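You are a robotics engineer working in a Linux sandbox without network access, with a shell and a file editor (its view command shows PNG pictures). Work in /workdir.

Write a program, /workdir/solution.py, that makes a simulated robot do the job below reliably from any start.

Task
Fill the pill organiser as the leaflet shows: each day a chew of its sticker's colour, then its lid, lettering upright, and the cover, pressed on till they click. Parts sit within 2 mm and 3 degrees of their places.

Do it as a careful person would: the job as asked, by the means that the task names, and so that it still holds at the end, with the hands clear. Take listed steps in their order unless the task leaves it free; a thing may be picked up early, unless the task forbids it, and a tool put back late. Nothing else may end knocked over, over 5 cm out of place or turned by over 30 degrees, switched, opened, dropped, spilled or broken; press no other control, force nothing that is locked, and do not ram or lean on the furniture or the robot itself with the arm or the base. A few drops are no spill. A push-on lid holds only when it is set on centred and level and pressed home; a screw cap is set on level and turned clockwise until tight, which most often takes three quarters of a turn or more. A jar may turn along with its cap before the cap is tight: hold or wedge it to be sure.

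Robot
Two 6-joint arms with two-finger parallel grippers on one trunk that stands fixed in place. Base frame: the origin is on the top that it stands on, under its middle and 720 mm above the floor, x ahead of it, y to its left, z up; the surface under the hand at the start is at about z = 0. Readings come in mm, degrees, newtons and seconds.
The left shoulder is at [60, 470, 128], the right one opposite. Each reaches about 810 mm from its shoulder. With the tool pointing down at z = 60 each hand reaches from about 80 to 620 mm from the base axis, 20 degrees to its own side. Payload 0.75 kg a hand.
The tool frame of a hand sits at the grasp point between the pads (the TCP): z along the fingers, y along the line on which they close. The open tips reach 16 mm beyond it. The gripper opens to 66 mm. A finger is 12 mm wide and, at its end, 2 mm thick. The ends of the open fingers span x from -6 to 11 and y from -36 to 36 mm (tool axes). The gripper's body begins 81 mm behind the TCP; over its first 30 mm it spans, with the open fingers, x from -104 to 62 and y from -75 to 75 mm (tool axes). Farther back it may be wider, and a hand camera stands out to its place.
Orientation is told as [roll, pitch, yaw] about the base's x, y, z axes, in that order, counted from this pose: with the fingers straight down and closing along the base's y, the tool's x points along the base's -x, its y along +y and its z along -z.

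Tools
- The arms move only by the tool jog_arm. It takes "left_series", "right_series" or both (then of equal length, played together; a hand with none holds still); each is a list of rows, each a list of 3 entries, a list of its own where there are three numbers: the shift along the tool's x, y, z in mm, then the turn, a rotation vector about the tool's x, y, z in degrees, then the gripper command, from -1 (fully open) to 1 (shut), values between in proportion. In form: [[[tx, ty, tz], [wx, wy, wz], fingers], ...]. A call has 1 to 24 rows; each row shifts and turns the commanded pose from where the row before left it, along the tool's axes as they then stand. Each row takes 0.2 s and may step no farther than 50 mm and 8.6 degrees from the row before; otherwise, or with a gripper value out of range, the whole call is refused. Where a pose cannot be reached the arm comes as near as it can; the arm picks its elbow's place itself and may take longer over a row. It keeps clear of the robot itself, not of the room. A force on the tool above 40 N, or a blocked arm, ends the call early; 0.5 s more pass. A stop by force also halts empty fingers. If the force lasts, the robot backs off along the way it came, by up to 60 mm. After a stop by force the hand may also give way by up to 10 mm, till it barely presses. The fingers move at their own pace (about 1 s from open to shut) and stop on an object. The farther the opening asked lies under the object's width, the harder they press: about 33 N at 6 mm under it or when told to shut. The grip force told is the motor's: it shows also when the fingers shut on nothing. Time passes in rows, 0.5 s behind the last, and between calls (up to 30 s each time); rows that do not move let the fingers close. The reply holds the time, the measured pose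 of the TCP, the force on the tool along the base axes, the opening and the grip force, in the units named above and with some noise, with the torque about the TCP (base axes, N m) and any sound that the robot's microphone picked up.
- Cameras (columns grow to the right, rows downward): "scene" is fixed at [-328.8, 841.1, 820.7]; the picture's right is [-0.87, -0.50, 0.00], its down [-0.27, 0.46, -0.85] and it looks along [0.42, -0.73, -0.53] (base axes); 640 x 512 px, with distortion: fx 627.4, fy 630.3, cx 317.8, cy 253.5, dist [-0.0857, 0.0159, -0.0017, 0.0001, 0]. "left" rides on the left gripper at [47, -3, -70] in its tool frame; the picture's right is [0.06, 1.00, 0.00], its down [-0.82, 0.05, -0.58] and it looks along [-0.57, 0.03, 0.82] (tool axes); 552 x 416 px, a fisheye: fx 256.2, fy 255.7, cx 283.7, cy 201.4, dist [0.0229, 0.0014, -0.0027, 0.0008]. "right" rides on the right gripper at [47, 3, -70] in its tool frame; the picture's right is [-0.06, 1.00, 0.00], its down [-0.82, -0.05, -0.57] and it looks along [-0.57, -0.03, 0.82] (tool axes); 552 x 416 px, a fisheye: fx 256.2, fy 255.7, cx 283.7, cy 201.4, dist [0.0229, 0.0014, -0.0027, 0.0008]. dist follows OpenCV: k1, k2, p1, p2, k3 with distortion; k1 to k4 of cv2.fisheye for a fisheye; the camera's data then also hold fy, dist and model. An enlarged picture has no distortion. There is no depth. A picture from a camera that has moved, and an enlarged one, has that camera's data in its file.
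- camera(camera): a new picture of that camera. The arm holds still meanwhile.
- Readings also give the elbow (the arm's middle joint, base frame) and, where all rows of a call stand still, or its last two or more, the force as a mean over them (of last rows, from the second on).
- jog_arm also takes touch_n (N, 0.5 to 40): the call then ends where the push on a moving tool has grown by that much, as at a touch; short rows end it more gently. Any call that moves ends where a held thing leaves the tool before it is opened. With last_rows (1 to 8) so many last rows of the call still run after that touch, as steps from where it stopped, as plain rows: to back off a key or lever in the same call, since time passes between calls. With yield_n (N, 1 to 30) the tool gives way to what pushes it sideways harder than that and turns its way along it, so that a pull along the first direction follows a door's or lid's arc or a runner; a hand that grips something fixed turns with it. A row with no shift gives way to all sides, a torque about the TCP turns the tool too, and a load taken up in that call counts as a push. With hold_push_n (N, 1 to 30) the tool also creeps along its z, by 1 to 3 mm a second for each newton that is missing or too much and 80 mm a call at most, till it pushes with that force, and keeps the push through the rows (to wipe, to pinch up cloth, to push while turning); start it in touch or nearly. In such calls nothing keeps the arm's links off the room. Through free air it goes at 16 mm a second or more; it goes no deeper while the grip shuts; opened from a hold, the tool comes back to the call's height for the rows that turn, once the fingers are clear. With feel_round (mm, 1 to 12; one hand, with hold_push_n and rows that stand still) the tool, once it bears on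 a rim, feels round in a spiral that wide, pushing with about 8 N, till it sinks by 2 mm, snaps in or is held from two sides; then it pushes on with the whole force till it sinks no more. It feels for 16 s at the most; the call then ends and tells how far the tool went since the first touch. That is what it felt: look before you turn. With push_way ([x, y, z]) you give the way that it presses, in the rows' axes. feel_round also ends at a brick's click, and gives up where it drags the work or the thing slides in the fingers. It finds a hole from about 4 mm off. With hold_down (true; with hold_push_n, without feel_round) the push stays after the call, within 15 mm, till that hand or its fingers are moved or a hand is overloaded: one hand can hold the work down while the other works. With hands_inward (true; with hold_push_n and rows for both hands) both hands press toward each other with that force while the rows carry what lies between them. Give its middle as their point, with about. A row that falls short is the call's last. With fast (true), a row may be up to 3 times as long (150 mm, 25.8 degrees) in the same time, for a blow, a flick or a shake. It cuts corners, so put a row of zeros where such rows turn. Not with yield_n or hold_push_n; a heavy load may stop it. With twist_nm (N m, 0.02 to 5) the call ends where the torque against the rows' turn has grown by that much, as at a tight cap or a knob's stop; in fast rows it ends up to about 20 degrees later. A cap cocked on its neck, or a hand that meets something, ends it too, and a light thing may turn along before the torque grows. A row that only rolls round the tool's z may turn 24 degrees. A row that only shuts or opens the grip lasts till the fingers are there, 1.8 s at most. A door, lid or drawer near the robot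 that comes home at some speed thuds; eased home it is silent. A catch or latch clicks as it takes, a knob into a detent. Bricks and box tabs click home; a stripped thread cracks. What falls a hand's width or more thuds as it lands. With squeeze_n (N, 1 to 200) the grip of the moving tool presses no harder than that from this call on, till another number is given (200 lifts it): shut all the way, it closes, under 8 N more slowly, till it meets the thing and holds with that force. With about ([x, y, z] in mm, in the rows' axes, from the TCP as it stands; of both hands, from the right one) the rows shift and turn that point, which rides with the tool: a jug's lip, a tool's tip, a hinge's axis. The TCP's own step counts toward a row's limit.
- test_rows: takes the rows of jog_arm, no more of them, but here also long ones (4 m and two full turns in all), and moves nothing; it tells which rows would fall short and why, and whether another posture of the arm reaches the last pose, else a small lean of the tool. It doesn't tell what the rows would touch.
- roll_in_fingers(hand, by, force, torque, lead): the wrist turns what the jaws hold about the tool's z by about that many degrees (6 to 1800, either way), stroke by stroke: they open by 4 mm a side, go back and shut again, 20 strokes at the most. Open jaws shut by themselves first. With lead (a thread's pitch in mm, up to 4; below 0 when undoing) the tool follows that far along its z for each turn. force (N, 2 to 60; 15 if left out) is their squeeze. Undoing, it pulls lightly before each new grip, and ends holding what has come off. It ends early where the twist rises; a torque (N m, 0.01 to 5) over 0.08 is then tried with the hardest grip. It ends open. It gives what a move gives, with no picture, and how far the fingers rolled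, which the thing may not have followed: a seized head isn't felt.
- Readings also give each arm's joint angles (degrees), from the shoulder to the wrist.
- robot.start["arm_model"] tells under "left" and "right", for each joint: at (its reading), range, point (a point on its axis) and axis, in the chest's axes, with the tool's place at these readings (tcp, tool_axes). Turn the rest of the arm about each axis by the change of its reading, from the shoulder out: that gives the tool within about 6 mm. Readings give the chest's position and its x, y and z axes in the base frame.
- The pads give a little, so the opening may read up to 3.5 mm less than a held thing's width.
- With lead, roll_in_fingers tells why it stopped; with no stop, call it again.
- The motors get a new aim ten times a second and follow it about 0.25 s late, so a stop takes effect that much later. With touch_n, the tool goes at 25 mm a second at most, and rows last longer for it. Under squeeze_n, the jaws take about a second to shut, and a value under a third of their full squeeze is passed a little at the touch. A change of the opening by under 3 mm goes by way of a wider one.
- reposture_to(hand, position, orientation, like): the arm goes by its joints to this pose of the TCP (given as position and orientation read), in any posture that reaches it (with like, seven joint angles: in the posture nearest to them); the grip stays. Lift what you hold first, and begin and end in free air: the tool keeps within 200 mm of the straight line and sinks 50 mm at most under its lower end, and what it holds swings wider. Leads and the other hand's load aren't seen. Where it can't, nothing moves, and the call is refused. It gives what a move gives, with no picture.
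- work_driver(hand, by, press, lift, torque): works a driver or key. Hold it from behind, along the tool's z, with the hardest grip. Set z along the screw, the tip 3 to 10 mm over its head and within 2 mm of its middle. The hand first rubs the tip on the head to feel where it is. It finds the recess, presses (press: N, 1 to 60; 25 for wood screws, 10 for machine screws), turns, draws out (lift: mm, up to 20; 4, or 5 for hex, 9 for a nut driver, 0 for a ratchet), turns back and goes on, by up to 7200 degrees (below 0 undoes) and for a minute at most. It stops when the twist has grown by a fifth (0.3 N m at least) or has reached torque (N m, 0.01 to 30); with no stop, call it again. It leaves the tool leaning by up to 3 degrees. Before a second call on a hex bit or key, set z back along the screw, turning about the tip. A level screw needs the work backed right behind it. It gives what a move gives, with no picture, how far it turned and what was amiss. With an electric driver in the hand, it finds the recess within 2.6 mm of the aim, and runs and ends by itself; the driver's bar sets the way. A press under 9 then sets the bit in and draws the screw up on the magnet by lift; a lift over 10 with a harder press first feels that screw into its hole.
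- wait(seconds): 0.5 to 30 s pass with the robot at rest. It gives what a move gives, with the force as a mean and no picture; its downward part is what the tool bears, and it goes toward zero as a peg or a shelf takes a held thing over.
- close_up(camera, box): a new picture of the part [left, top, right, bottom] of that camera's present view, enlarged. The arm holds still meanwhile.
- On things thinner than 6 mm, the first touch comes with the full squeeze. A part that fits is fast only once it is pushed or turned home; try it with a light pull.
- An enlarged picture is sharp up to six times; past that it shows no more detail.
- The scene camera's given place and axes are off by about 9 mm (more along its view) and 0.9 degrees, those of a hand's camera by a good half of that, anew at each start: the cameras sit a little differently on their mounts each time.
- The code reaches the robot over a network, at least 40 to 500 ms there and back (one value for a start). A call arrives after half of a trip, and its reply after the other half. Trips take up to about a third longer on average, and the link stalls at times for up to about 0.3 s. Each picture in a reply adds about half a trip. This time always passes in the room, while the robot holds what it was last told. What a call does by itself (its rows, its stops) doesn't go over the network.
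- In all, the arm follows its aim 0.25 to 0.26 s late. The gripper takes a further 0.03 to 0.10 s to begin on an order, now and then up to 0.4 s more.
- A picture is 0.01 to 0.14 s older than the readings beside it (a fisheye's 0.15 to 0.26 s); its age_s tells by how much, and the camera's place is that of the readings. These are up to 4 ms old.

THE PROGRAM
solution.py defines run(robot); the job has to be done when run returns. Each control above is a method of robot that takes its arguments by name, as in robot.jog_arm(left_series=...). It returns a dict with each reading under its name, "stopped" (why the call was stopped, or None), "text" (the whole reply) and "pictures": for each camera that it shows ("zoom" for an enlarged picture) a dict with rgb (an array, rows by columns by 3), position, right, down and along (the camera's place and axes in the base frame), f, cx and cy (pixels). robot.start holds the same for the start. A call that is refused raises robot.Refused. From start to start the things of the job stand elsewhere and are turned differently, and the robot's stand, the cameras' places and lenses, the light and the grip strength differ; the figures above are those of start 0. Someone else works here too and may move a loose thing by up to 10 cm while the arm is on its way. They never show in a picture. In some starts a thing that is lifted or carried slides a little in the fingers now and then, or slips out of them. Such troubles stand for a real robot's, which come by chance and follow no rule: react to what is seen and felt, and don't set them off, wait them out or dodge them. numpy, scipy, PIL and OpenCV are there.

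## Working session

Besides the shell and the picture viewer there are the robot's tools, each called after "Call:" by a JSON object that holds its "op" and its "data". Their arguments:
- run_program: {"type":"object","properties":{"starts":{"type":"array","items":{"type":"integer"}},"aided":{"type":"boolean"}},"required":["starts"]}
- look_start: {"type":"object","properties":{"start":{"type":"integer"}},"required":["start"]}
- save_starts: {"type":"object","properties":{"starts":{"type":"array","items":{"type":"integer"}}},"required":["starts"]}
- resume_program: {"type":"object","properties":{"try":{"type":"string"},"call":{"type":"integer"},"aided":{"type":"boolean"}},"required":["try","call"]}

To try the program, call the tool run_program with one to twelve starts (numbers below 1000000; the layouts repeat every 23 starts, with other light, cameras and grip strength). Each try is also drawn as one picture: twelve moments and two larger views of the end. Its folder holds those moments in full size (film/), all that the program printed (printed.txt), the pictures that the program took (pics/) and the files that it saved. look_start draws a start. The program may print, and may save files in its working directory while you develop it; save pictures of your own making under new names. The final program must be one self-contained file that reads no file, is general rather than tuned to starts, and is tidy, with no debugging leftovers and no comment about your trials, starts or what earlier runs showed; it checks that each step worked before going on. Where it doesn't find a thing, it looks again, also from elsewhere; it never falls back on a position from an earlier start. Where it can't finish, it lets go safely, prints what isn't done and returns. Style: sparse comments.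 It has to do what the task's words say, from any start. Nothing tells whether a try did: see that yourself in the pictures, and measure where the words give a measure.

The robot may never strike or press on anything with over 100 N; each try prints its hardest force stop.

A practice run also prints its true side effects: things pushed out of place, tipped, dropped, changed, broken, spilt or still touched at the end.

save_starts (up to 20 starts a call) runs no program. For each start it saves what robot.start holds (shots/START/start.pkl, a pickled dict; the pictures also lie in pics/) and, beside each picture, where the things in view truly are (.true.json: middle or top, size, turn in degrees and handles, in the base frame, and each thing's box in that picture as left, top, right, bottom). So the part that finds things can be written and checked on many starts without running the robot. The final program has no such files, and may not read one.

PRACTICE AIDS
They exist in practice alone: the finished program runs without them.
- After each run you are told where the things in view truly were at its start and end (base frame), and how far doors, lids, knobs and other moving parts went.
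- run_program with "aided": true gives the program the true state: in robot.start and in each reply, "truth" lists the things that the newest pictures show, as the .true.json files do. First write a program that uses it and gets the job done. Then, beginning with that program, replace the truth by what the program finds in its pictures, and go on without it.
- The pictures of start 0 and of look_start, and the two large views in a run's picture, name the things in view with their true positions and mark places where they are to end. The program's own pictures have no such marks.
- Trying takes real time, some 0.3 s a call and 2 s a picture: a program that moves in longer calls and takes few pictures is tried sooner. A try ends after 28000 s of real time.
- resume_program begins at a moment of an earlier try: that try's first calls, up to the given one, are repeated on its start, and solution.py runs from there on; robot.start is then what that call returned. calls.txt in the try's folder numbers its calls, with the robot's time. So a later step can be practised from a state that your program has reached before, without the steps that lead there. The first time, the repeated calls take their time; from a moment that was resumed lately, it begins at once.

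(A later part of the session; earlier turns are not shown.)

```bash
cd /workdir && wc -l src/* && cat src/10_geom.py src/20_shapes.py src/30_eye.py
```

```text
  100 src/10_geom.py
  204 src/20_shapes.py
  183 src/30_eye.py
  221 src/35_find.py
  118 src/37_stray.py
  293 src/40_arm.py
   65 src/50_world.py
   68 src/55_table.py
  180 src/57_plan.py
  565 src/60_job.py
 1997 total
"""Fills the weekly pill organiser: a chew for each day, the seven lids, then the clear cover.

Lengths are in mm, angles in radians, poses are 4 x 4 matrices. Every part is found with the hand
cameras and placed by comparing it with the organiser in one and the same picture.
"""
import collections
import contextlib
import itertools

import cv2
import numpy as np
from scipy import ndimage
from scipy.spatial.transform import Rotation

DEG = np.pi / 180
DOWN = np.diag([-1.0, 1.0, -1.0])
DAYS = ["Monday", "Tuesday", "Wednesday", "Thursday", "Friday", "Saturday", "Sunday"]


class Trouble(Exception):
    """A step did not work out."""


class Stop(Trouble):
    """The robot ended a move early."""


class Impasse(Exception):
    """The job cannot be taken further."""


# ---------------------------------------------------------------- poses

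def turn(vector):
    return cv2.Rodrigues(np.array(vector, float))[0]


def pose(place=(0, 0, 0), axes=None):
    T = np.eye(4)
    T[:3, 3] = place
    if axes is not None:
        T[:3, :3] = axes
    return T


def flat(x, y, z=0.0, yaw=0.0):
    return pose((x, y, z), turn((0, 0, yaw)))


def inv(T):
    return pose(-T[:3, :3].T @ T[:3, 3], T[:3, :3].T)


def apply(T, points):
    return np.asarray(points, float) @ T[:3, :3].T + T[:3, 3]


def step(v):
    return pose(v[:3], turn(v[3:]))


def unstep(T):
    return np.r_[T[:3, 3], Rotation.from_matrix(T[:3, :3]).as_rotvec()]


def raised(T, height):
    return pose((0, 0, height)) @ T


def heading(T):
    return np.arctan2(T[1, 0] - T[0, 1], T[0, 0] + T[1, 1])


def levelled(T):
    return flat(*T[:3, 3], heading(T))


def wrap(angle, period=2 * np.pi):
    return (angle + period / 2) % period - period / 2


def apart(a, b):
    """The level distance and the turn between two poses."""
    return np.linalg.norm((a - b)[:2, 3]), abs(wrap(heading(a) - heading(b)))


def unit(v):
    return v / (np.linalg.norm(v, axis=-1, keepdims=True) + 1e-12)


def square_up(axes):
    u, _, v = np.linalg.svd(np.array(axes, float).T)
    return u @ v


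def spread(shift, angle):
    """Standard deviations of a pose, given in mm and degrees."""
    return np.r_[np.broadcast_to(shift, 3), np.broadcast_to(angle, 3) * DEG]


# ---------------------------------------------------------------- shapes
# An edge point is a row of: place (3), tangent (3), outward normal (3), sign of the outward step
# in brightness, weight, channel. A solid is six planes (outward normal, distance).

BRIGHT, TINT = 0, 1
TIP = np.array([4.2, 0.0, 16.0])
CELL_X, PITCH, FLOOR, RIM, SHOULDER = 12.0, 36.0, 9.0, 35.0, 23.0
CHEW_TOP, PLUG, LID_TOP, COVER_TOP = 14.0, 6.0, 15.0, 25.0
BAR = (9.1, -20.7, -17.6, 15.4)


def cell_y(day):
    return (3 - day) * PITCH


def sticker(day):
    return np.array([-29.6, cell_y(day) - 11.5, 17.0])


def block(x0, x1, y0, y1, z0, z1):
    return np.c_[np.vstack([np.eye(3), -np.eye(3)]), [x1, y1, z1, -x0, -y0, -z0]][None]


def carried(T, solids, grow=0.0):
    normal = solids[..., :3] @ T[:3, :3].T
    return np.concatenate([normal, (solids[..., 3] + normal @ T[:3, 3] + grow)[..., None]], -1)


def hidden(points, eye, solids):
    found = np.zeros(len(points), bool)
    for solid in solids:
        way, room = (eye - points) @ solid[:, :3].T, solid[:, 3] - points @ solid[:, :3].T
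        at = room / np.where(np.abs(way) < 1e-9, 1e-9, way)
        found |= np.where(way >= -1e-9, at, 1).min(1).clip(None, 1) > np.where(way < -1e-9, at, 0).max(1).clip(0)
    return found


def clearance(points, solids):
    """How far each point is outside the solids and above the table."""
    gaps = points[..., 2]
    for solid in solids:
        gaps = np.minimum(gaps, (points @ solid[:, :3].T - solid[:, 3]).max(-1))
    return gaps


def vertices(blocks, inset=0.0):
    return np.array([point for sides in blocks[..., 3] - inset for point in itertools.product(*zip(sides[:3], -sides[3:]))])


def line(a, b, out, gap, trim=1.5):
    a, b = np.array(a, float), np.array(b, float)
    length = np.linalg.norm(b - a)
    along = (b - a) / length
    at = np.linspace(trim, length - trim, max(2, int(length / gap)))
    return np.c_[a + at[:, None] * along, np.tile(np.r_[along, out], (len(at), 1))]


def frame(x0, x1, y0, y1, z, gap, trim=1.5):
    return np.vstack([line((x0, y0, z), (x1, y0, z), (0, -1, 0), gap, trim),
                      line((x1, y0, z), (x1, y1, z), (1, 0, 0), gap, trim),
                      line((x0, y1, z), (x1, y1, z), (0, 1, 0), gap, trim),
                      line((x0, y0, z), (x0, y1, z), (-1, 0, 0), gap, trim)])


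def tagged(edges, sign, weight=1.0, channel=BRIGHT):
    return np.c_[edges, np.tile([sign, weight, channel], (len(edges), 1))]


def facing_away(edges, eye):
    return edges[((eye - edges[:, :3]) * edges[:, 6:9]).sum(1) < 0]


def outline(half, z0, z1, radius, eye, gap):
    """The silhouette of a box with rounded edges, as seen from the eye."""
    core = np.r_[half, (z1 - z0) / 2] - radius
    middle = np.array([0, 0, (z0 + z1) / 2])
    found = [np.zeros((0, 9))]
    for k, a, b in itertools.product(range(3), (1, -1), (1, -1)):
        along, one, two = np.eye(3)[k], a * np.eye(3)[k - 1], b * np.eye(3)[k - 2]
        corner = middle + (one + two) * core
        view = eye - corner
        view -= along * (view @ along)
        side, sine = unit(np.cross(along, view)), radius / np.linalg.norm(view)
        for way in (side, -side):
            out = way * np.sqrt(1 - sine ** 2) + unit(view) * sine
            if out @ one >= 0 and out @ two >= 0:
                at = corner + radius * out
                found.append(line(at - along * core, at + along * core, out, gap, 0.5))
    return np.vstack(found)


def finger_edges(gap):
    found = []
    for side in (1, -1):
        mirror, y = np.array([1, side, 1]), gap / 2 - 0.1
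        for start, way, length, out in (((9.2, y + 1.7, 16), (0.2, 0.444, -1), 38, (1, 0, 0)),
                                        ((9.2, y, 16), (-1, 0, 0), 10, (0, -1, 0)),
                                        ((-0.8, y, 16), (-0.358, 0.1, -1), 48, (0, -1, 0))):
            a = np.array(start) * mirror
            found.append(line(a, a + length * np.array(way) * mirror, np.array(out) * mirror, 1.5))
    return tagged(np.vstack(found), 1)


def finger_solids(gap):
    y = gap / 2
    planes = np.array([(1, 0, 0.2, 12.4), (-1, 0, 0.358, 6.5), (0, 1, 0.444, y + 8.8),
                       (0, -1, -0.1, -y - 1.6), (0, 0, 1, 16), (0, 0, -1, 40)])
    planes /= np.linalg.norm(planes[:, :3], axis=1)[:, None]
    one = np.vstack([planes[None], block(-28, 29, y + 5, y + 26, -85, -34)])
    return np.vstack([one, one * [1, -1, 1, 1]])


TIERS = ((-47, 47, 139, 15), (-16, 40, 132, SHOULDER), (-12, 36, 128, RIM))
ORGANISER = np.vstack([block(x0, x1, -y, y, 0, top) for x0, x1, y, top in TIERS])
# The same with its cells hollow.
WALLS = np.vstack([block(*plan, 0, top) for x0, x1, y, top in TIERS
                   for plan in ((x0, -8, -y, y), (32, x1, -y, y), (x0, x1, 124, y), (x0, x1, -y, -124))]
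                  + [block(-8, 32, y - 2, y + 2, 0, RIM) for y in cell_y(np.arange(6) + 0.5)]
                  + [block(-8, 32, -124, 124, 0, FLOOR)])


def hand_points(opening):
    fingers = [(x, side * (opening / 2 + out), 16 - up) for side in (1, -1) for up in (0, 6, 11, 15, 28, 48)
               for x in (-0.8 - 0.358 * up, 4.2, 9.2 + 0.2 * up) for out in (0, 1.7 + 0.444 * up)]
    body = list(itertools.product((-104, -50, 10, 62), (-75, -25, 25, 75), (-81, -120)))
    return np.array(fingers + body + [(70, -20, -55), (70, 20, -55)])


def in_sight(edges, eye):
    return edges[~hidden(edges[:, :3], eye, carried(np.eye(4), ORGANISER, -0.1))]


def strip_edges(eye):
    angle = np.arange(20) * np.pi / 10
    ring, strip = np.c_[np.cos(angle), np.sin(angle), 0 * angle], frame(-40, -16, -132, 132, 16, 3)
    found = [tagged(np.c_[sticker(day) + 4.72 * ring, np.cross([0, 0, 1], ring), ring], 1) for day in range(7)]
    return in_sight(np.vstack(found + [tagged(facing_away(strip[strip[:, 6] < 1], eye), -1, 0.5)]), eye)


def organiser_edges(eye):
    gap, shoulder = np.clip(eye[2] / 110, 1.2, 2.5), frame(-16, 40, -132, 132, SHOULDER, 3)
    found = [tagged(frame(-8, 32, cell_y(day) - 16, cell_y(day) + 16, RIM, gap), 1) for day in range(7)]
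    found += [tagged(frame(-12, 36, -128, 128, RIM, gap), -1, 0.4),
              tagged(facing_away(shoulder[shoulder[:, 6] > -1], eye), -1, 0.5),
              tagged(facing_away(frame(-47, 47, -139, 139, 15, 4), eye), 1, 0.2)]
    return np.vstack([strip_edges(eye), in_sight(np.vstack(found), eye)])


def chew_edges(eye):
    rim = outline((9.07, 9.07), 0, CHEW_TOP, 2.0, eye, 0.6)
    edges = tagged(rim, -1, 1, TINT)
    edges[edges[:, 2] < 2, 10] = 0.4
    return edges


def lid_edges(eye):
    cap = outline((17, 24), PLUG, LID_TOP, 1.2, eye, 1.0)
    near = frame(-16.4, 16.4, -23.4, 23.4, LID_TOP - 0.2, 1.0, 2.5)
    near = near[((eye - near[:, :3]) * near[:, 6:9]).sum(1) > 0]
    bar = frame(-BAR[0], BAR[0], BAR[1], BAR[2], BAR[3], 0.8, 0.6)
    return np.vstack([tagged(cap[cap[:, 2] > PLUG + 1.3], -1, 1, TINT), tagged(near, -1, 0.15), tagged(bar, 1, 0.8, TINT)])


def cover_edges(eye):
    edges = tagged(outline((132, 28), 0, COVER_TOP, 0.5, eye, 1.5), -1, 1, TINT)
    edges[edges[:, 2] < 2, 10] = 0.4
    return edges


def corners(half, top, margin=0.0):
    return np.array(list(itertools.product((-1, 1), (-1, 1), (0, 1)))) * [half[0] + margin, half[1] + margin, top]


def patch(x, y, z, count=9):
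    return np.array(list(itertools.product(np.linspace(*x, count), np.linspace(*y, count), [z])))


class Kind:
    """A sort of part, standing on z = 0 of its frame. To seat it, the fingers close along its y."""

    def __init__(self, name, half, top, solid, edges, turns, hues, rest, depth, squeeze, lean):
        self.name, self.half, self.top, self.solid, self.edges = name, np.array(half), top, solid, edges
        self.turns, self.hues, self.rest, self.pivot = turns, hues, rest, np.array([0, 0, top - 2])
        self.depth, self.squeeze, self.lean = depth, squeeze, lean
        self.middle, self.size = vertices(solid[:1]).mean(0), np.ptp(vertices(solid[:1]), axis=0)

    def alike(self, place):
        return [place @ flat(0, 0, 0, 2 * np.pi * k / self.turns) for k in range(self.turns)]

    def seat(self, day):
        return flat(CELL_X, cell_y(day), self.rest, -np.pi / 2)


CHEW = Kind("chew", (9, 9), CHEW_TOP, block(-9, 9, -9, 9, 0, CHEW_TOP), chew_edges, turns=4,
            hues={"pink": 340, "brown": 17, "green": 103},
            rest=FLOOR, depth=3.6, squeeze=5, lean=(0, 8))
LID = Kind("lid", (17, 24), LID_TOP,
           np.vstack([block(-17, 17, -24, 24, PLUG, LID_TOP), block(-15.6, 15.6, -19.6, 19.6, 0, PLUG)]),
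           lid_edges, turns=1, hues=dict(zip(DAYS, (2, 25, 51, 126, 181, 222, 273))),
           rest=RIM - PLUG, depth=6.8, squeeze=25, lean=(-15, 22))
COVER = Kind("cover", (132, 28), COVER_TOP, block(-132, 132, -28, 28, 0, COVER_TOP), cover_edges, turns=2, hues={},
             rest=SHOULDER, depth=12, squeeze=30, lean=(-30, 30))


# ---------------------------------------------------------------- pictures

def sample(image, at):
    at = at.astype(np.float32)
    return cv2.remap(image, at[..., 0], at[..., 1], cv2.INTER_LINEAR, borderMode=cv2.BORDER_REPLICATE)


class Eye:
    """A picture with its lens, the camera's place and the solids that block its view."""

    def __init__(self, picture):
        self.rgb = cv2.GaussianBlur(picture["rgb"].astype(np.float32), (0, 0), 0.9)
        self.grey = self.rgb.mean(2)
        self.size = np.array(self.rgb.shape[1::-1])
        self.focal = np.array([picture["f"], picture.get("fy", picture["f"])])
        self.centre = np.array([picture["cx"], picture["cy"]]) - 0.5
        self.model, self.dist = picture.get("model"), picture.get("dist")
        self.place = pose(picture["position"], square_up([picture[k] for k in ("right", "down", "along")]))
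        self.blockers = np.zeros((0, 6, 4))

    def project(self, X):
        k = self.dist
        if self.model == "fisheye":
            r = np.hypot(X[..., 0], X[..., 1]) + 1e-9
            t = np.arctan2(r, X[..., 2])
            t = t * (1 + k[0] * t ** 2 + k[1] * t ** 4 + k[2] * t ** 6 + k[3] * t ** 8)
            return X[..., :2] * (t / r)[..., None] * self.focal + self.centre
        a = X[..., :2] / np.maximum(X[..., 2:], 1e-3)
        if self.model:
            r2 = np.minimum((a ** 2).sum(-1, keepdims=True), 1.5)
            a = a * (1 + k[0] * r2 + k[1] * r2 ** 2)
        return a * self.focal + self.centre

    def shows(self, X, margin=4):
        at = self.project(X)
        inside = (at > margin).all(-1) & (at < self.size - 1 - margin).all(-1)
        return inside & (X[..., 2] > 0.5 * np.linalg.norm(X, axis=-1))

    def colours(self, points):
        """The colours at these points of the room, and whether each is in view."""
        X = apply(inv(self.place), np.reshape(points, (-1, 3)))
        at = self.project(X)
        seen = self.shows(X)
        if self.model == "fisheye":
            seen &= np.hypot(*(at - self.centre).T) < 268
        seen[seen] = ~hidden(X[seen], np.zeros(3), self.blockers)
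        shape = np.shape(points)[:-1]
        rgb = sample(self.rgb, at.reshape(-1, shape[-1], 2))
        return rgb.reshape(*shape, 3), seen.reshape(shape)

    def tint(self, colour, ground):
        """How far each pixel leans from the ground's hue toward the colour, whatever the shade."""
        ground = unit(np.asarray(ground, float))
        way = unit(colour - (colour @ ground) * ground)
        lean = self.rgb @ way / (np.linalg.norm(self.rgb, axis=2) + 12)
        return (150 * lean / (unit(colour) @ way) + 40).clip(0, 255).astype(np.float32)

    def haze(self, inside, outside):
        """The mix of colours that best tells the one set of samples from the other."""
        inside, outside = np.log(inside + 10), np.log(outside + 10)
        step_in = np.median(inside, 0) - np.median(outside, 0)
        way = np.linalg.solve(np.cov(inside.T) + np.cov(outside.T) + 0.03 ** 2 * np.eye(3), step_in)
        level = (np.log(cv2.GaussianBlur(self.rgb, (0, 0), 0.8) + 10) - np.median(outside, 0)) @ way
        return (110 * level / (step_in @ way + 1e-9) + 60).clip(0, 255).astype(np.float32)


class Fit:
    """Moves a shape till its edges lie on those of a picture. Poses are in the camera's frame."""

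    def __init__(self, eye, shape, guess, sigma, reach, pivot=(0, 0, 0), tint=None, blockers=None):
        self.eye, self.shape, self.pivot, self.tint = eye, shape, np.array(pivot, float), tint
        self.blockers = eye.blockers if blockers is None else blockers
        self.pose, self.info, self.share, self.count, self.score = guess, np.zeros((6, 6)), 0.0, 0, 0
        self.scale = eye.focal[0] / np.linalg.norm(apply(guess, pivot))
        prior, v, about = np.diag(1 / np.square(sigma)), np.zeros(6), pose(pivot)
        first = int(np.clip(reach * self.scale, 4, 60))
        for stage, span in enumerate([first] + [s for s in (16, 8) if s < 0.7 * first] + [5, 3, 3]):
            edges, seen, normal, weight, shift = self.search(span, stage == 0)
            if (weight > 0).sum() < 8:
                return
            width = max(0.5, 0.15 * span)
            for k in range(6):
                miss, slope = self.misses(edges, seen, normal)
                odd = (miss - shift) / (2 * width) if k == 0 else miss / width
                w = weight / (1 + odd ** 2) ** 2
                self.info = (slope.T * w) @ slope
                v = v + np.linalg.solve(self.info + prior, slope.T @ (w * miss) - prior @ v)
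                self.pose = guess @ about @ step(v) @ inv(about)
        self.edges, self.agree = edges, (weight > 0) & (np.abs(miss) < max(1.0, 0.25 * self.scale))
        self.count, self.share = int(self.agree.sum()), np.average(self.agree, weights=edges[:, 10])
        self.score = (self.agree - 0.4) @ edges[:, 10]

    def misses(self, edges, seen, normal):
        X = apply(self.pose, edges[:, :3])
        at = self.eye.project(X)
        pull = np.stack([((self.eye.project(X + 0.01 * axis) - at) * normal).sum(1) * 100
                         for axis in self.pose[:3, :3].T], 1)
        return ((seen - at) * normal).sum(1), np.c_[pull, np.cross(edges[:, :3] - self.pivot, pull)]

    def search(self, span, coarse):
        eye, R = self.eye, self.pose[:3, :3]
        edges = self.shape(inv(self.pose)[:3, 3])
        X = apply(self.pose, edges[:, :3])
        keep = eye.shows(X) & ~hidden(X, np.zeros(3), self.blockers)
        edges, X = edges[keep], X[keep]
        if len(edges) < 8:
            return edges, None, None, np.zeros(0), None
        at = eye.project(X)
        along = unit(eye.project(X + 0.1 * edges[:, 3:6] @ R.T) - at)
        normal = along[:, ::-1] * [1, -1]
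        normal *= np.sign(((eye.project(X + 0.1 * edges[:, 6:9] @ R.T) - at) * normal).sum(1) + 1e-12)[:, None]
        offsets = np.arange(-span - 1, span + 1.1, 0.5)
        across, tinted = at[:, None] + offsets[:, None] * normal[:, None], edges[:, 11] == TINT

        def profile(image):
            return np.mean([sample(image, across + a * along[:, None]) for a in (-1.5, 0, 1.5)], 0)

        level = np.where(tinted[:, None], profile(self.tint), profile(eye.grey)) if tinted.any() else profile(eye.grey)
        rise = (level[:, 3:-1] - level[:, 1:-3]) * edges[:, 9:10]
        contrast = 4 * rise / (level[:, 4:] + level[:, :-4] + 20)
        if span <= 3 and tinted.any():
            # The tint tells which edge it is, but the step in plain colour tells better where it lies.
            rgb = profile(eye.rgb)[tinted]
            rise[tinted] = change = np.linalg.norm(rgb[:, 3:-1] - rgb[:, 1:-3], axis=2)
            contrast[tinted] = contrast[tinted].max(1, keepdims=True) * change / (change.max(1, keepdims=True) + 1e-6)
        score, offsets, rows = np.sqrt(contrast.clip(0, 0.4)), offsets[2:-2], np.arange(len(edges))
        shift, width = np.zeros(len(edges)), 0.7 * span
        if coarse:
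            grid = np.stack(np.meshgrid(*[np.linspace(-span, span, min(2 * span + 1, 49))] * 2), -1).reshape(-1, 2)
            grid = grid[np.hypot(*grid.T) <= span]
            column = np.rint(2 * (grid @ normal.T + span)).astype(int).clip(0, len(offsets) - 1)
            votes = ndimage.gaussian_filter1d(score, 1.5 + 0.1 * span, axis=1)[rows, column] @ edges[:, 10]
            shift, width = normal @ grid[votes.argmax()], 2.5 + 0.15 * span
        peak = (rise[:, 1:-1] >= rise[:, :-2]) & (rise[:, 1:-1] > rise[:, 2:]) & (contrast[:, 1:-1] > 0.03)
        merit = peak * score[:, 1:-1] * np.exp(-0.5 * ((offsets[1:-1] - shift[:, None]) / width) ** 2)
        best = merit.argmax(1) + 1
        a, b, c = (rise[rows, best + k] for k in (-1, 0, 1))
        found = offsets[best] + (0.25 * (a - c) / np.minimum(a - 2 * b + c, -1e-6)).clip(-0.5, 0.5)
        weight = (merit.max(1) > 0.02) * edges[:, 10] * (contrast[rows, best] / 0.15).clip(0, 1)
        return edges, at + found[:, None] * normal, normal, weight, shift


class Lettering:
    """The print on a part's top, kept from a clear view to find the part again where its outline is hidden."""

    def __init__(self, eye, kind, place):
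        self.top, self.pitch, self.scale = kind.top, kind.half.min() / 36, 1.0
        self.grid = plan_grid((0, 0), np.round(0.68 * kind.half), self.pitch, kind.top)
        self.marks = self.read(eye, place, self.grid)
        # Light and blur differ between pictures, so any mix of these counts as the same print.
        x, y, marks = self.grid[..., 0], self.grid[..., 1], self.marks
        forms = [marks, cv2.GaussianBlur(marks, (0, 0), 1), cv2.GaussianBlur(marks, (0, 0), 2), marks ** 2]
        shades = [x ** 0, x, y, x * x, x * y, y * y]
        self.shades = np.linalg.qr(np.reshape(shades, (6, -1)).T)[0]
        self.forms = np.linalg.qr(np.reshape(shades + forms + [marks * x, marks * y], (12, -1)).T)[0]

    def read(self, eye, place, grid):
        return sample(eye.rgb, eye.project(apply(place, grid * (self.scale, self.scale, 1)))).min(2)

    def match(self, eye, guess, sigma, reach):
        """The part's pose in the camera's frame, and how alike the print looks there."""
        wide = plan_grid((0, 0), self.grid[-1, -1, :2] + reach, self.pitch, self.top)
        about, starts = pose((0, 0, self.top)), []
        for yaw in np.arange(-2, 3) * sigma[5]:
            turned = flat(0, 0, 0, yaw)
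            likeness = cv2.matchTemplate(self.read(eye, guess @ turned, wide), self.marks, cv2.TM_CCOEFF_NORMED)
            shift = wide[np.unravel_index(likeness.argmax(), likeness.shape)] - self.grid[0, 0]
            starts.append((likeness.max(), unstep(turned @ pose(shift))))
        v, prior = max(starts, key=lambda start: start[0])[1], np.diag(1 / np.square(sigma))

        def unlike(v):
            found = self.read(eye, guess @ about @ step(v) @ inv(about), self.grid).ravel()
            found = unit(found - self.shades @ (found @ self.shades))
            return found - self.forms @ (found @ self.forms)

        for _ in range(8):
            miss = unlike(v)
            slope = np.stack([(unlike(v + d) - unlike(v - d)) / (2 * d.max()) for d in np.diag(spread(0.1, 0.6))], 1)
            weight = 150 / (miss @ miss + 0.005)
            v = v - np.linalg.solve(weight * slope.T @ slope + prior, weight * slope.T @ miss + prior @ v)
        return guess @ about @ step(v) @ inv(about), 1 - miss @ miss
```

```bash
cd /workdir && cat src/35_find.py src/37_stray.py
```

```text
# ---------------------------------------------------------------- finding things

def chroma(rgb):
    """Hue as the angle and saturation as the length of a complex number."""
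    r, g, b = np.moveaxis(rgb, -1, 0)
    return (r - (g + b) / 2 + 0.866j * (g - b)) / (np.max(rgb, axis=-1) + 10)


def vivid(rgb):
    """The typical colour of the more saturated half of the samples."""
    saturation = np.abs(chroma(rgb))
    return np.median(rgb[saturation >= np.median(saturation)], 0)


def dull(rgb):
    saturation = np.abs(chroma(rgb))
    return np.median(rgb[saturation <= np.median(saturation)], 0)


def hue_name(hues, rgb, within=16):
    off = {name: abs(wrap(np.angle(chroma(rgb), deg=True) - hue, 360)) for name, hue in hues.items()}
    name = min(off, key=off.get)
    return name if off[name] < within else None


def plan_grid(centre, half, pitch, z):
    """Points of a level plane; rows run along x and columns along y."""
    half = np.broadcast_to(half, 2)
    x, y = (c + np.arange(-h, h + pitch / 2, pitch) for c, h in zip(centre, half))
    return np.stack(np.broadcast_arrays(x[:, None], y[None], float(z)), -1)


def footprint(points, place, half, margin=0.0):
    local = apply(inv(levelled(place)), points)
    return (np.abs(local[..., :2]) < np.add(half, margin)).all(-1)


def box_mean(image, weight, yaw, pitch, x, y):
    """For each place of a plan, the weighted mean over a box turned by yaw, and how much of it counted."""
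    reach = int(np.hypot(np.abs(x).max(), np.abs(y).max()) / pitch + 1) * pitch
    local = apply(flat(0, 0, 0, -yaw), plan_grid((0, 0), reach, pitch, 0))
    kernel = np.prod([((high - low + pitch) / 2 - np.abs(local[..., k] - (low + high) / 2)).clip(0, pitch)
                      for k, (low, high) in enumerate((x, y))], 0).astype(np.float32)
    total, share = (cv2.filter2D(a.astype(np.float32), -1, kernel / kernel.sum(), borderType=cv2.BORDER_CONSTANT)
                    for a in (image * weight, weight))
    return total / np.maximum(share, 1e-3), share


def peaks(scores, grid, yaws, count, apart):
    found, scores = [], np.array(scores)
    for _ in range(count):
        k, i, j = np.unravel_index(scores.argmax(), scores.shape)
        found.append((scores[k, i, j], flat(*grid[i, j, :2], 0, yaws[k])))
        scores[:, np.linalg.norm(grid - grid[i, j], axis=2) < apart] = -np.inf
    return found


def organiser_guesses(eye):
    """Places where a ladder of thin pale walls shows, both ways round."""
    grid = plan_grid(eye.place[:2, 3], 330, 2, RIM)
    rgb, seen = eye.colours(grid)
    light = np.log(rgb.min(2) + 10)
    ridge = (light - cv2.GaussianBlur(light, (0, 0), 2.5)).clip(-0.2, 0.2) * seen
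    yaws, scores = np.arange(0, 180, 2) * DEG, []
    for yaw in yaws:
        x, y, _ = np.moveaxis(np.abs(apply(flat(0, 0, 0, -yaw), plan_grid((0, 0), 136, 2, 0))), -1, 0)
        walls = ((np.abs(x - 22) < 2) + 2 * (np.abs(y % PITCH - PITCH / 2) < 2)) * (x < 24) * (y < 128)
        scores.append(cv2.filter2D(ridge, -1, walls.astype(np.float32), borderType=cv2.BORDER_CONSTANT))
    return [place @ flat(0, 0, 0, half_turn) @ pose((-CELL_X, 0, 0))
            for _, place in peaks(scores, grid, yaws, 3, 20) for half_turn in (0, np.pi)]


def slide_along(eye, fit, sigma):
    """The cells look alike, so the fit is tried a cell or two further each way."""
    return max((Fit(eye, organiser_edges, fit.pose @ pose((0, k * PITCH, 0)), sigma, 8, fit.pivot) for k in range(-2, 3)),
               key=lambda other: other.score)


def first_sight(eyes):
    """A picture that shows the whole organiser, and its fit."""
    for eye in eyes:
        fits = [Fit(eye, organiser_edges, inv(eye.place) @ guess, spread(12, 3), 8, (0, 0, 20)) for guess in organiser_guesses(eye)]
        fit = slide_along(eye, max(fits, key=lambda fit: fit.score), spread(12, 3))
        if fit.score > 330 and fit.share > 0.85:
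            return eye, fit
    return None


def white_balance(eyes, organiser):
    """A camera's colour cast, from the organiser's white strip."""
    casts = []
    for eye in eyes:
        rgb, seen = eye.colours(apply(organiser, patch((-38, -21), (-125, 125), 16, 30)))
        if seen.sum() > 100:
            rgb = rgb[seen]
            casts.append(unit(np.median(rgb[rgb.min(1) >= np.percentile(rgb.min(1), 60)], 0)))
    return np.median(casts, 0) * 3 ** 0.5 if casts else np.ones(3, np.float32)


def sticker_colour(eyes, organiser, day):
    votes = dict.fromkeys(CHEW.hues, 0)
    for eye in eyes:
        rgb, seen = eye.colours(apply(organiser, sticker(day) + patch((-2.5, 2.5), (-2.5, 2.5), 0, 5)))
        if seen.all():
            votes[hue_name(CHEW.hues, vivid(rgb), 180)] += abs(chroma(vivid(rgb))) * sharpness(eye, organiser @ pose(sticker(day)))
    return max(votes, key=votes.get)


def sharpness(eye, place):
    """How good a view the picture has of a place: 1 from 300 mm straight above."""
    ray = place[:3, 3] - eye.place[:3, 3]
    return (300 * ray[2] / (ray @ ray)) ** 2


def ground_chroma(eye):
    """The table's hue, taken from the ground below the camera."""
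    rgb, seen = eye.colours(plan_grid(eye.place[:2, 3], 1.2 * eye.place[2, 3], eye.place[2, 3] / 25, 0))
    values = chroma(rgb[seen])
    near = np.abs(values[:, None] - values[None, ::5]) < 0.04
    return values[near[:, (near.sum(0) * (np.abs(values[::5]) + 0.02).clip(0, 0.12)).argmax()]].mean()


def bare(rgb, ground):
    """Whether a colour is the table's, in sun or shade."""
    tone = chroma(rgb)
    lean = np.real((tone - ground) * np.exp(-2j * np.pi / 3))
    return (lean > -0.5 * np.real(ground * np.exp(-2j * np.pi / 3))) & (np.abs(tone - ground) < 0.17)


class Part:
    def __init__(self, kind, name, place, weight=1.0):
        self.kind, self.name, self.place, self.weight = kind, name, place, weight
        self.hold = self.grip = self.lettering = None

    def __str__(self):
        return f"{self.name} {self.kind.name}"

    def colours(self, eye, place):
        """The colours on the part's top and round it, if it is at that place."""
        (x, y), top = self.kind.half, self.kind.top
        inside, seen = eye.colours(apply(place, patch((-0.8 * x, 0.8 * x), (-0.75 * y, 0.75 * y), top, 15)))
        outside, around = eye.colours(apply(place, frame(-x - 12, x + 12, -y - 12, y + 12, top / 2, 2)[:, :3]))
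        if seen.sum() < 20 or around.sum() < 8:
            raise Trouble(f"the {self} is out of view")
        return inside[seen], outside[around]


def paleness(rgb):
    return rgb.min(-1) / (rgb.max(-1) + 10)


def bar_side(eye, place):
    """The lid's pose with its white bar on the right side."""
    ends = []
    for side in (1, -1):
        strips = apply(place, [patch((-6 * side, 6 * side), ((y - 0.7) * side, (y + 0.7) * side), LID_TOP, 4)
                               for y in np.arange(-22, -16, 0.75)])
        pale = paleness(eye.colours(strips)[0]).mean(1)
        ends.append(pale[1:-1].max() - pale[-1])
    return place @ flat(0, 0, 0, np.pi * (ends[1] > ends[0]))


def spot_parts(eye):
    """The chews and lids that a wide picture shows standing on the table."""
    height = eye.place[2, 3]
    pitch = np.clip(height / 220, 0.7, 1.5)
    grid = plan_grid(eye.place[:2, 3], 1.6 * height, pitch, 12)
    rgb, seen = eye.colours(grid)
    ground = ground_chroma(eye)
    strength, table = np.abs(chroma(rgb) - ground), bare(rgb, ground)
    labels, _ = ndimage.label(ndimage.binary_opening(ndimage.binary_fill_holes(seen & (strength > 0.19))))
    found = []
    for number, box in enumerate(ndimage.find_objects(labels), 1):
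        box = tuple(slice(max(s.start - int(9 / pitch), 0), s.stop + int(9 / pitch)) for s in box)
        blob = labels[box] == number
        if not 120 < blob.sum() * pitch ** 2 < 3500 or not seen[box][ndimage.binary_dilation(blob)].all():
            continue
        away = ndimage.distance_transform_edt(~blob) * pitch
        ring = (away > 3) & (away < 9) & seen[box]
        core = blob & (strength[box] > 0.5 * np.percentile(strength[box][blob], 80))
        points = grid[box][core][:, :2].astype(np.float32)
        (x, y), size, angle = cv2.minAreaRect(points)
        slant = np.hypot(*((x, y) - eye.place[:2, 3])) / height
        for kind in (CHEW, LID):
            excess = np.sort(size) - 2 * kind.half
            name = hue_name(kind.hues, vivid(rgb[box][core]))
            solid = cv2.contourArea(cv2.convexHull(points)) > 0.7 * np.prod(size) < 2.3 * blob.sum() * pitch ** 2
            if name and solid and ((excess > -6) & (excess < 5 + 11 * slant)).all() and table[box][ring].mean() > 0.35:
                place = flat(x, y, 0, (angle + 90 * (size[0] > size[1])) * DEG)
                place[:2, 3] += (place[:2, 3] - eye.place[:2, 3]) / height * (3 if kind is CHEW else 1)
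                if kind is LID:
                    place = bar_side(eye, place)
                found.append(Part(kind, name, place, table[box][ring].mean() * sharpness(eye, place)))
    return found


def spot_cover(eyes, taken):
    """The place where the table looks hazy over the cover's size, if there is one."""
    grid = plan_grid((300, 0), (400, 700), 4, COVER_TOP - 3)
    total, weight = np.zeros(grid.shape[:2]), np.zeros(grid.shape[:2])
    for eye in eyes:
        rgb, seen = eye.colours(grid)
        tone = chroma(rgb) - ground_chroma(eye)
        near = seen * (np.abs(tone) < 0.2) * (eye.place[2, 3] / np.linalg.norm(grid - eye.place[:3, 3], axis=2)) ** 4
        total += near * np.real(tone * np.exp(-1j * 265 * DEG)).clip(-0.1, 0.1)
        weight += near
    counted = (weight > 0.1) & ~footprint(grid, taken, (47, 139), 8)
    haze, yaws, scores = total / (weight + 1e-6), np.arange(0, 180, 3) * DEG, []
    for yaw in yaws:
        steps = []
        for side in (1, -1):
            for inner, outer in [((sorted((6 * side, 24 * side)), y), (sorted((34 * side, 46 * side)), y))
                                 for y in ((-125, 0), (0, 125))] + [
                                (((-22, 22), sorted((100 * side, 126 * side))), ((-22, 22), sorted((139 * side, 160 * side))))]:
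                (within, a), (beyond, b) = (box_mean(haze, counted, yaw, 4, *box) for box in (inner, outer))
                steps.append((within - beyond) * (3 * np.minimum(a, b)).clip(0, 1))
        scores.append(np.mean(steps, 0) + 2 * np.min(steps, 0))
    return [Part(COVER, "clear", place @ flat(0, 0, 0, np.pi / 2), 5 * score)
            for score, place in peaks(scores, grid, yaws, 1, 60) if score > 0.03]



# ---------------------------------------------------------------- fallen parts

WAYS = np.c_[np.cos(np.arange(24) * np.pi / 12), np.sin(np.arange(24) * np.pi / 12)]
ROUNDING = 1.6


def patches(eye, part, rgb, points, twins):
    """Labels the patches of the part's colour, leaving out what is seen of known things of like colour."""
    tone = chroma(rgb) * np.exp(-1j * DEG * part.kind.hues[part.name])
    mask = (np.abs(np.angle(tone, deg=True)) < (18 if part.kind is CHEW else 13)) & (np.abs(tone) > 0.23)
    mask[mask] = ~hidden(points[mask], eye.place[:3, 3], twins)
    mask = ndimage.binary_opening(mask, iterations=2)
    return ndimage.label(ndimage.binary_dilation(mask, iterations=3))[0] * mask


def stray_spots(eye, part, twins, organiser):
    """Where a wide picture shows the part's colour on the table or the organiser, the nearest first."""
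    grid = plan_grid(eye.place[:2, 3], 1.3 * eye.place[2, 3], 1, 0)
    rgb, seen = eye.colours(grid)
    labels, spots = patches(eye, part, rgb * seen[..., None], grid, twins), []
    ground = bare(rgb, ground_chroma(eye)) | footprint(grid, organiser, (75, 165))
    for number in range(1, labels.max() + 1):
        blob = labels == number
        if not 0.2 < blob.sum() / np.prod(2 * part.kind.half) < 4.5:
            continue
        if ground[ndimage.binary_dilation(blob, iterations=9) & ~blob].mean() > 0.3:
            spot = grid[blob].mean(0)
            spots.append(spot + (eye.place[:3, 3] - spot) * 12 / eye.place[2, 3])
    return sorted(spots, key=lambda spot: np.linalg.norm(spot - part.place[:3, 3]))


class Silhouette:
    """How far the part's colour reaches each way in an enlarged picture."""

    def __init__(self, eye, part, twins):
        self.eye, self.twins = eye, twins
        pixels = np.moveaxis(np.indices(eye.size[::-1])[::-1], 0, -1)
        rays = np.dstack([(pixels - eye.centre) / eye.focal, np.ones(pixels.shape[:2])])
        labels = patches(eye, part, eye.rgb, apply(eye.place, 400 * rays), twins)
        rays = rays[labels == np.bincount(labels[labels > 0], minlength=2)[1:].argmax() + 1]
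        self.found = len(rays) > 500
        if self.found:
            self.aim, reach = unit(eye.place[:3, :3] @ rays.mean(0)), rays[:, :2] @ WAYS.T
            self.reach, self.beyond = reach.max(0), rays[reach.argmax(0)] + np.c_[WAYS, np.zeros(len(WAYS))] / 100
            self.whole = np.ones(len(WAYS), bool)

    def allow_for(self, solids, middle):
        """Notes the ways in which something may hide the rest of the part."""
        eye = self.eye
        X, origin = self.beyond * apply(inv(eye.place), middle)[2], eye.place[:3, 3]
        self.whole = eye.shows(X) & ~(hidden(X, np.zeros(3), eye.blockers) | hidden(apply(eye.place, X), origin, solids)
                                      | hidden(apply(eye.place, 2 * X), origin, self.twins))

    def misses(self, points, upper, shift, fringe):
        """The colour covers the upper face but for a fringe, and as much of the sides as is well lit."""
        X = apply(inv(self.eye.place), points)
        beyond = ((X[..., :2] / X[..., 2:]) @ WAYS.T - self.reach) * X[..., 2:] + ROUNDING + (shift @ WAYS.T)[:, None]
        whole, face = beyond.max(1), np.where(upper[..., None], beyond, -np.inf).max(1) - fringe
        return whole.clip(None, 0) + np.where(self.whole, 1, 0.15) * face.clip(0) + 0.03 * whole


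def match_silhouettes(kind, views, solids, axes, middle, stiffness):
    """From each first guess, moves the part's shape into the silhouettes. Gives the best pose and its misfit."""
    plumb = np.r_[middle[:2], 0] + np.arange(max(middle[2] - 3, 1))[:, None] * (0, 0, 1)
    support = plumb[clearance(plumb, solids) <= 0, 2].max()
    shape, middles = vertices(kind.solid, ROUNDING) - kind.middle, np.tile(middle, (len(axes), 1))
    slack = np.zeros((len(axes), 2 * len(views) + 1))
    for view in views:
        view.allow_for(solids, middle)

    def misses(axes, middles, slack):
        points = shape @ axes.transpose(0, 2, 1) + middles[:, None]
        lowest = np.sort(points[..., 2], 1)[:, :4] - ROUNDING
        return np.hstack([view.misses(points, upper, slack[:, 2 * k:2 * k + 2], 0.4 * slack[:, -1:]) for k, view in enumerate(views)]
                         + [0.7 * slack, 0.5 * (lowest - support), 3 * (lowest + 1.5).clip(None, 0)])

    damping = np.diag(np.r_[stiffness, np.ones(slack.shape[1])])
    for width in np.geomspace(4, 0.7, 16):
        up = axes[:, 2] * (np.abs(axes[:, 2]) == np.abs(axes[:, 2]).max(1, keepdims=True))
        upper = (up @ shape.T > 0) & (np.arange(len(shape)) < 8)
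        miss = misses(axes, middles, slack)
        slope = 1e3 * np.stack([misses(axes @ turn(d[3:6]), middles + d[:3], slack + d[6:]) - miss
                                for d in 1e-3 * np.eye(len(damping))], 1)
        weighted = slope / (1 + (miss[:, None] / width) ** 2)
        v = np.linalg.solve(weighted @ slope.transpose(0, 2, 1) + damping, -weighted @ miss[..., None])[..., 0]
        axes, middles, slack = axes @ Rotation.from_rotvec(v[:, 3:6]).as_matrix(), middles + v[:, :3], slack + v[:, 6:]
    misfit = np.log1p(misses(axes, middles, slack) ** 2).sum(1) / len(views) / len(WAYS)
    best = misfit.argmin()
    return pose(middles[best], axes[best]) @ pose(-kind.middle), misfit[best]


def printed(kind, place, eyes):
    """Above zero if the part's top, at this pose, shows print; below zero if it shows blank."""
    face, verdicts = apply(place, plan_grid((0, 0), np.round(kind.half - 2.6), 0.5, kind.top)), []
    for eye in eyes:
        rgb, seen = eye.colours(face)
        if (squareness := unit(eye.place[:3, 3] - place[:3, 3]) @ place[:3, 2]) > 0.15 and seen.mean() > 0.7:
            pale = paleness(rgb)
            marks = np.abs(pale - cv2.GaussianBlur(pale, (0, 0), 3))[seen]
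            verdicts.append(squareness * np.clip(np.percentile(marks, 97) - 0.1, -0.1, 0.1))
    return sum(verdicts)


def lying_pose(part, eyes, twins, solids):
    """The pose of a part that lies anyhow, from enlarged pictures; None if they do not show it."""
    kind, views = part.kind, [view for eye in eyes if (view := Silhouette(eye, part, twins)).found]
    if len(views) < 2:
        return None
    across = np.array([np.eye(3) - np.outer(view.aim, view.aim) for view in views])
    middle = np.linalg.solve(across.sum(0), sum(a @ view.eye.place[:3, 3] for a, view in zip(across, views)))
    place, misfit = match_silhouettes(kind, views, solids, Rotation.random(200, 0).as_matrix(), middle, np.repeat((1, 60), 3))
    if misfit > 0.6:
        return None
    over = place @ pose(kind.middle, turn((np.pi, 0, 0))) @ pose(-kind.middle)
    return max((place, over), key=lambda place: printed(kind, place, eyes) + 0.005 * place[:3, 2] @ part.place[:3, 2])
```

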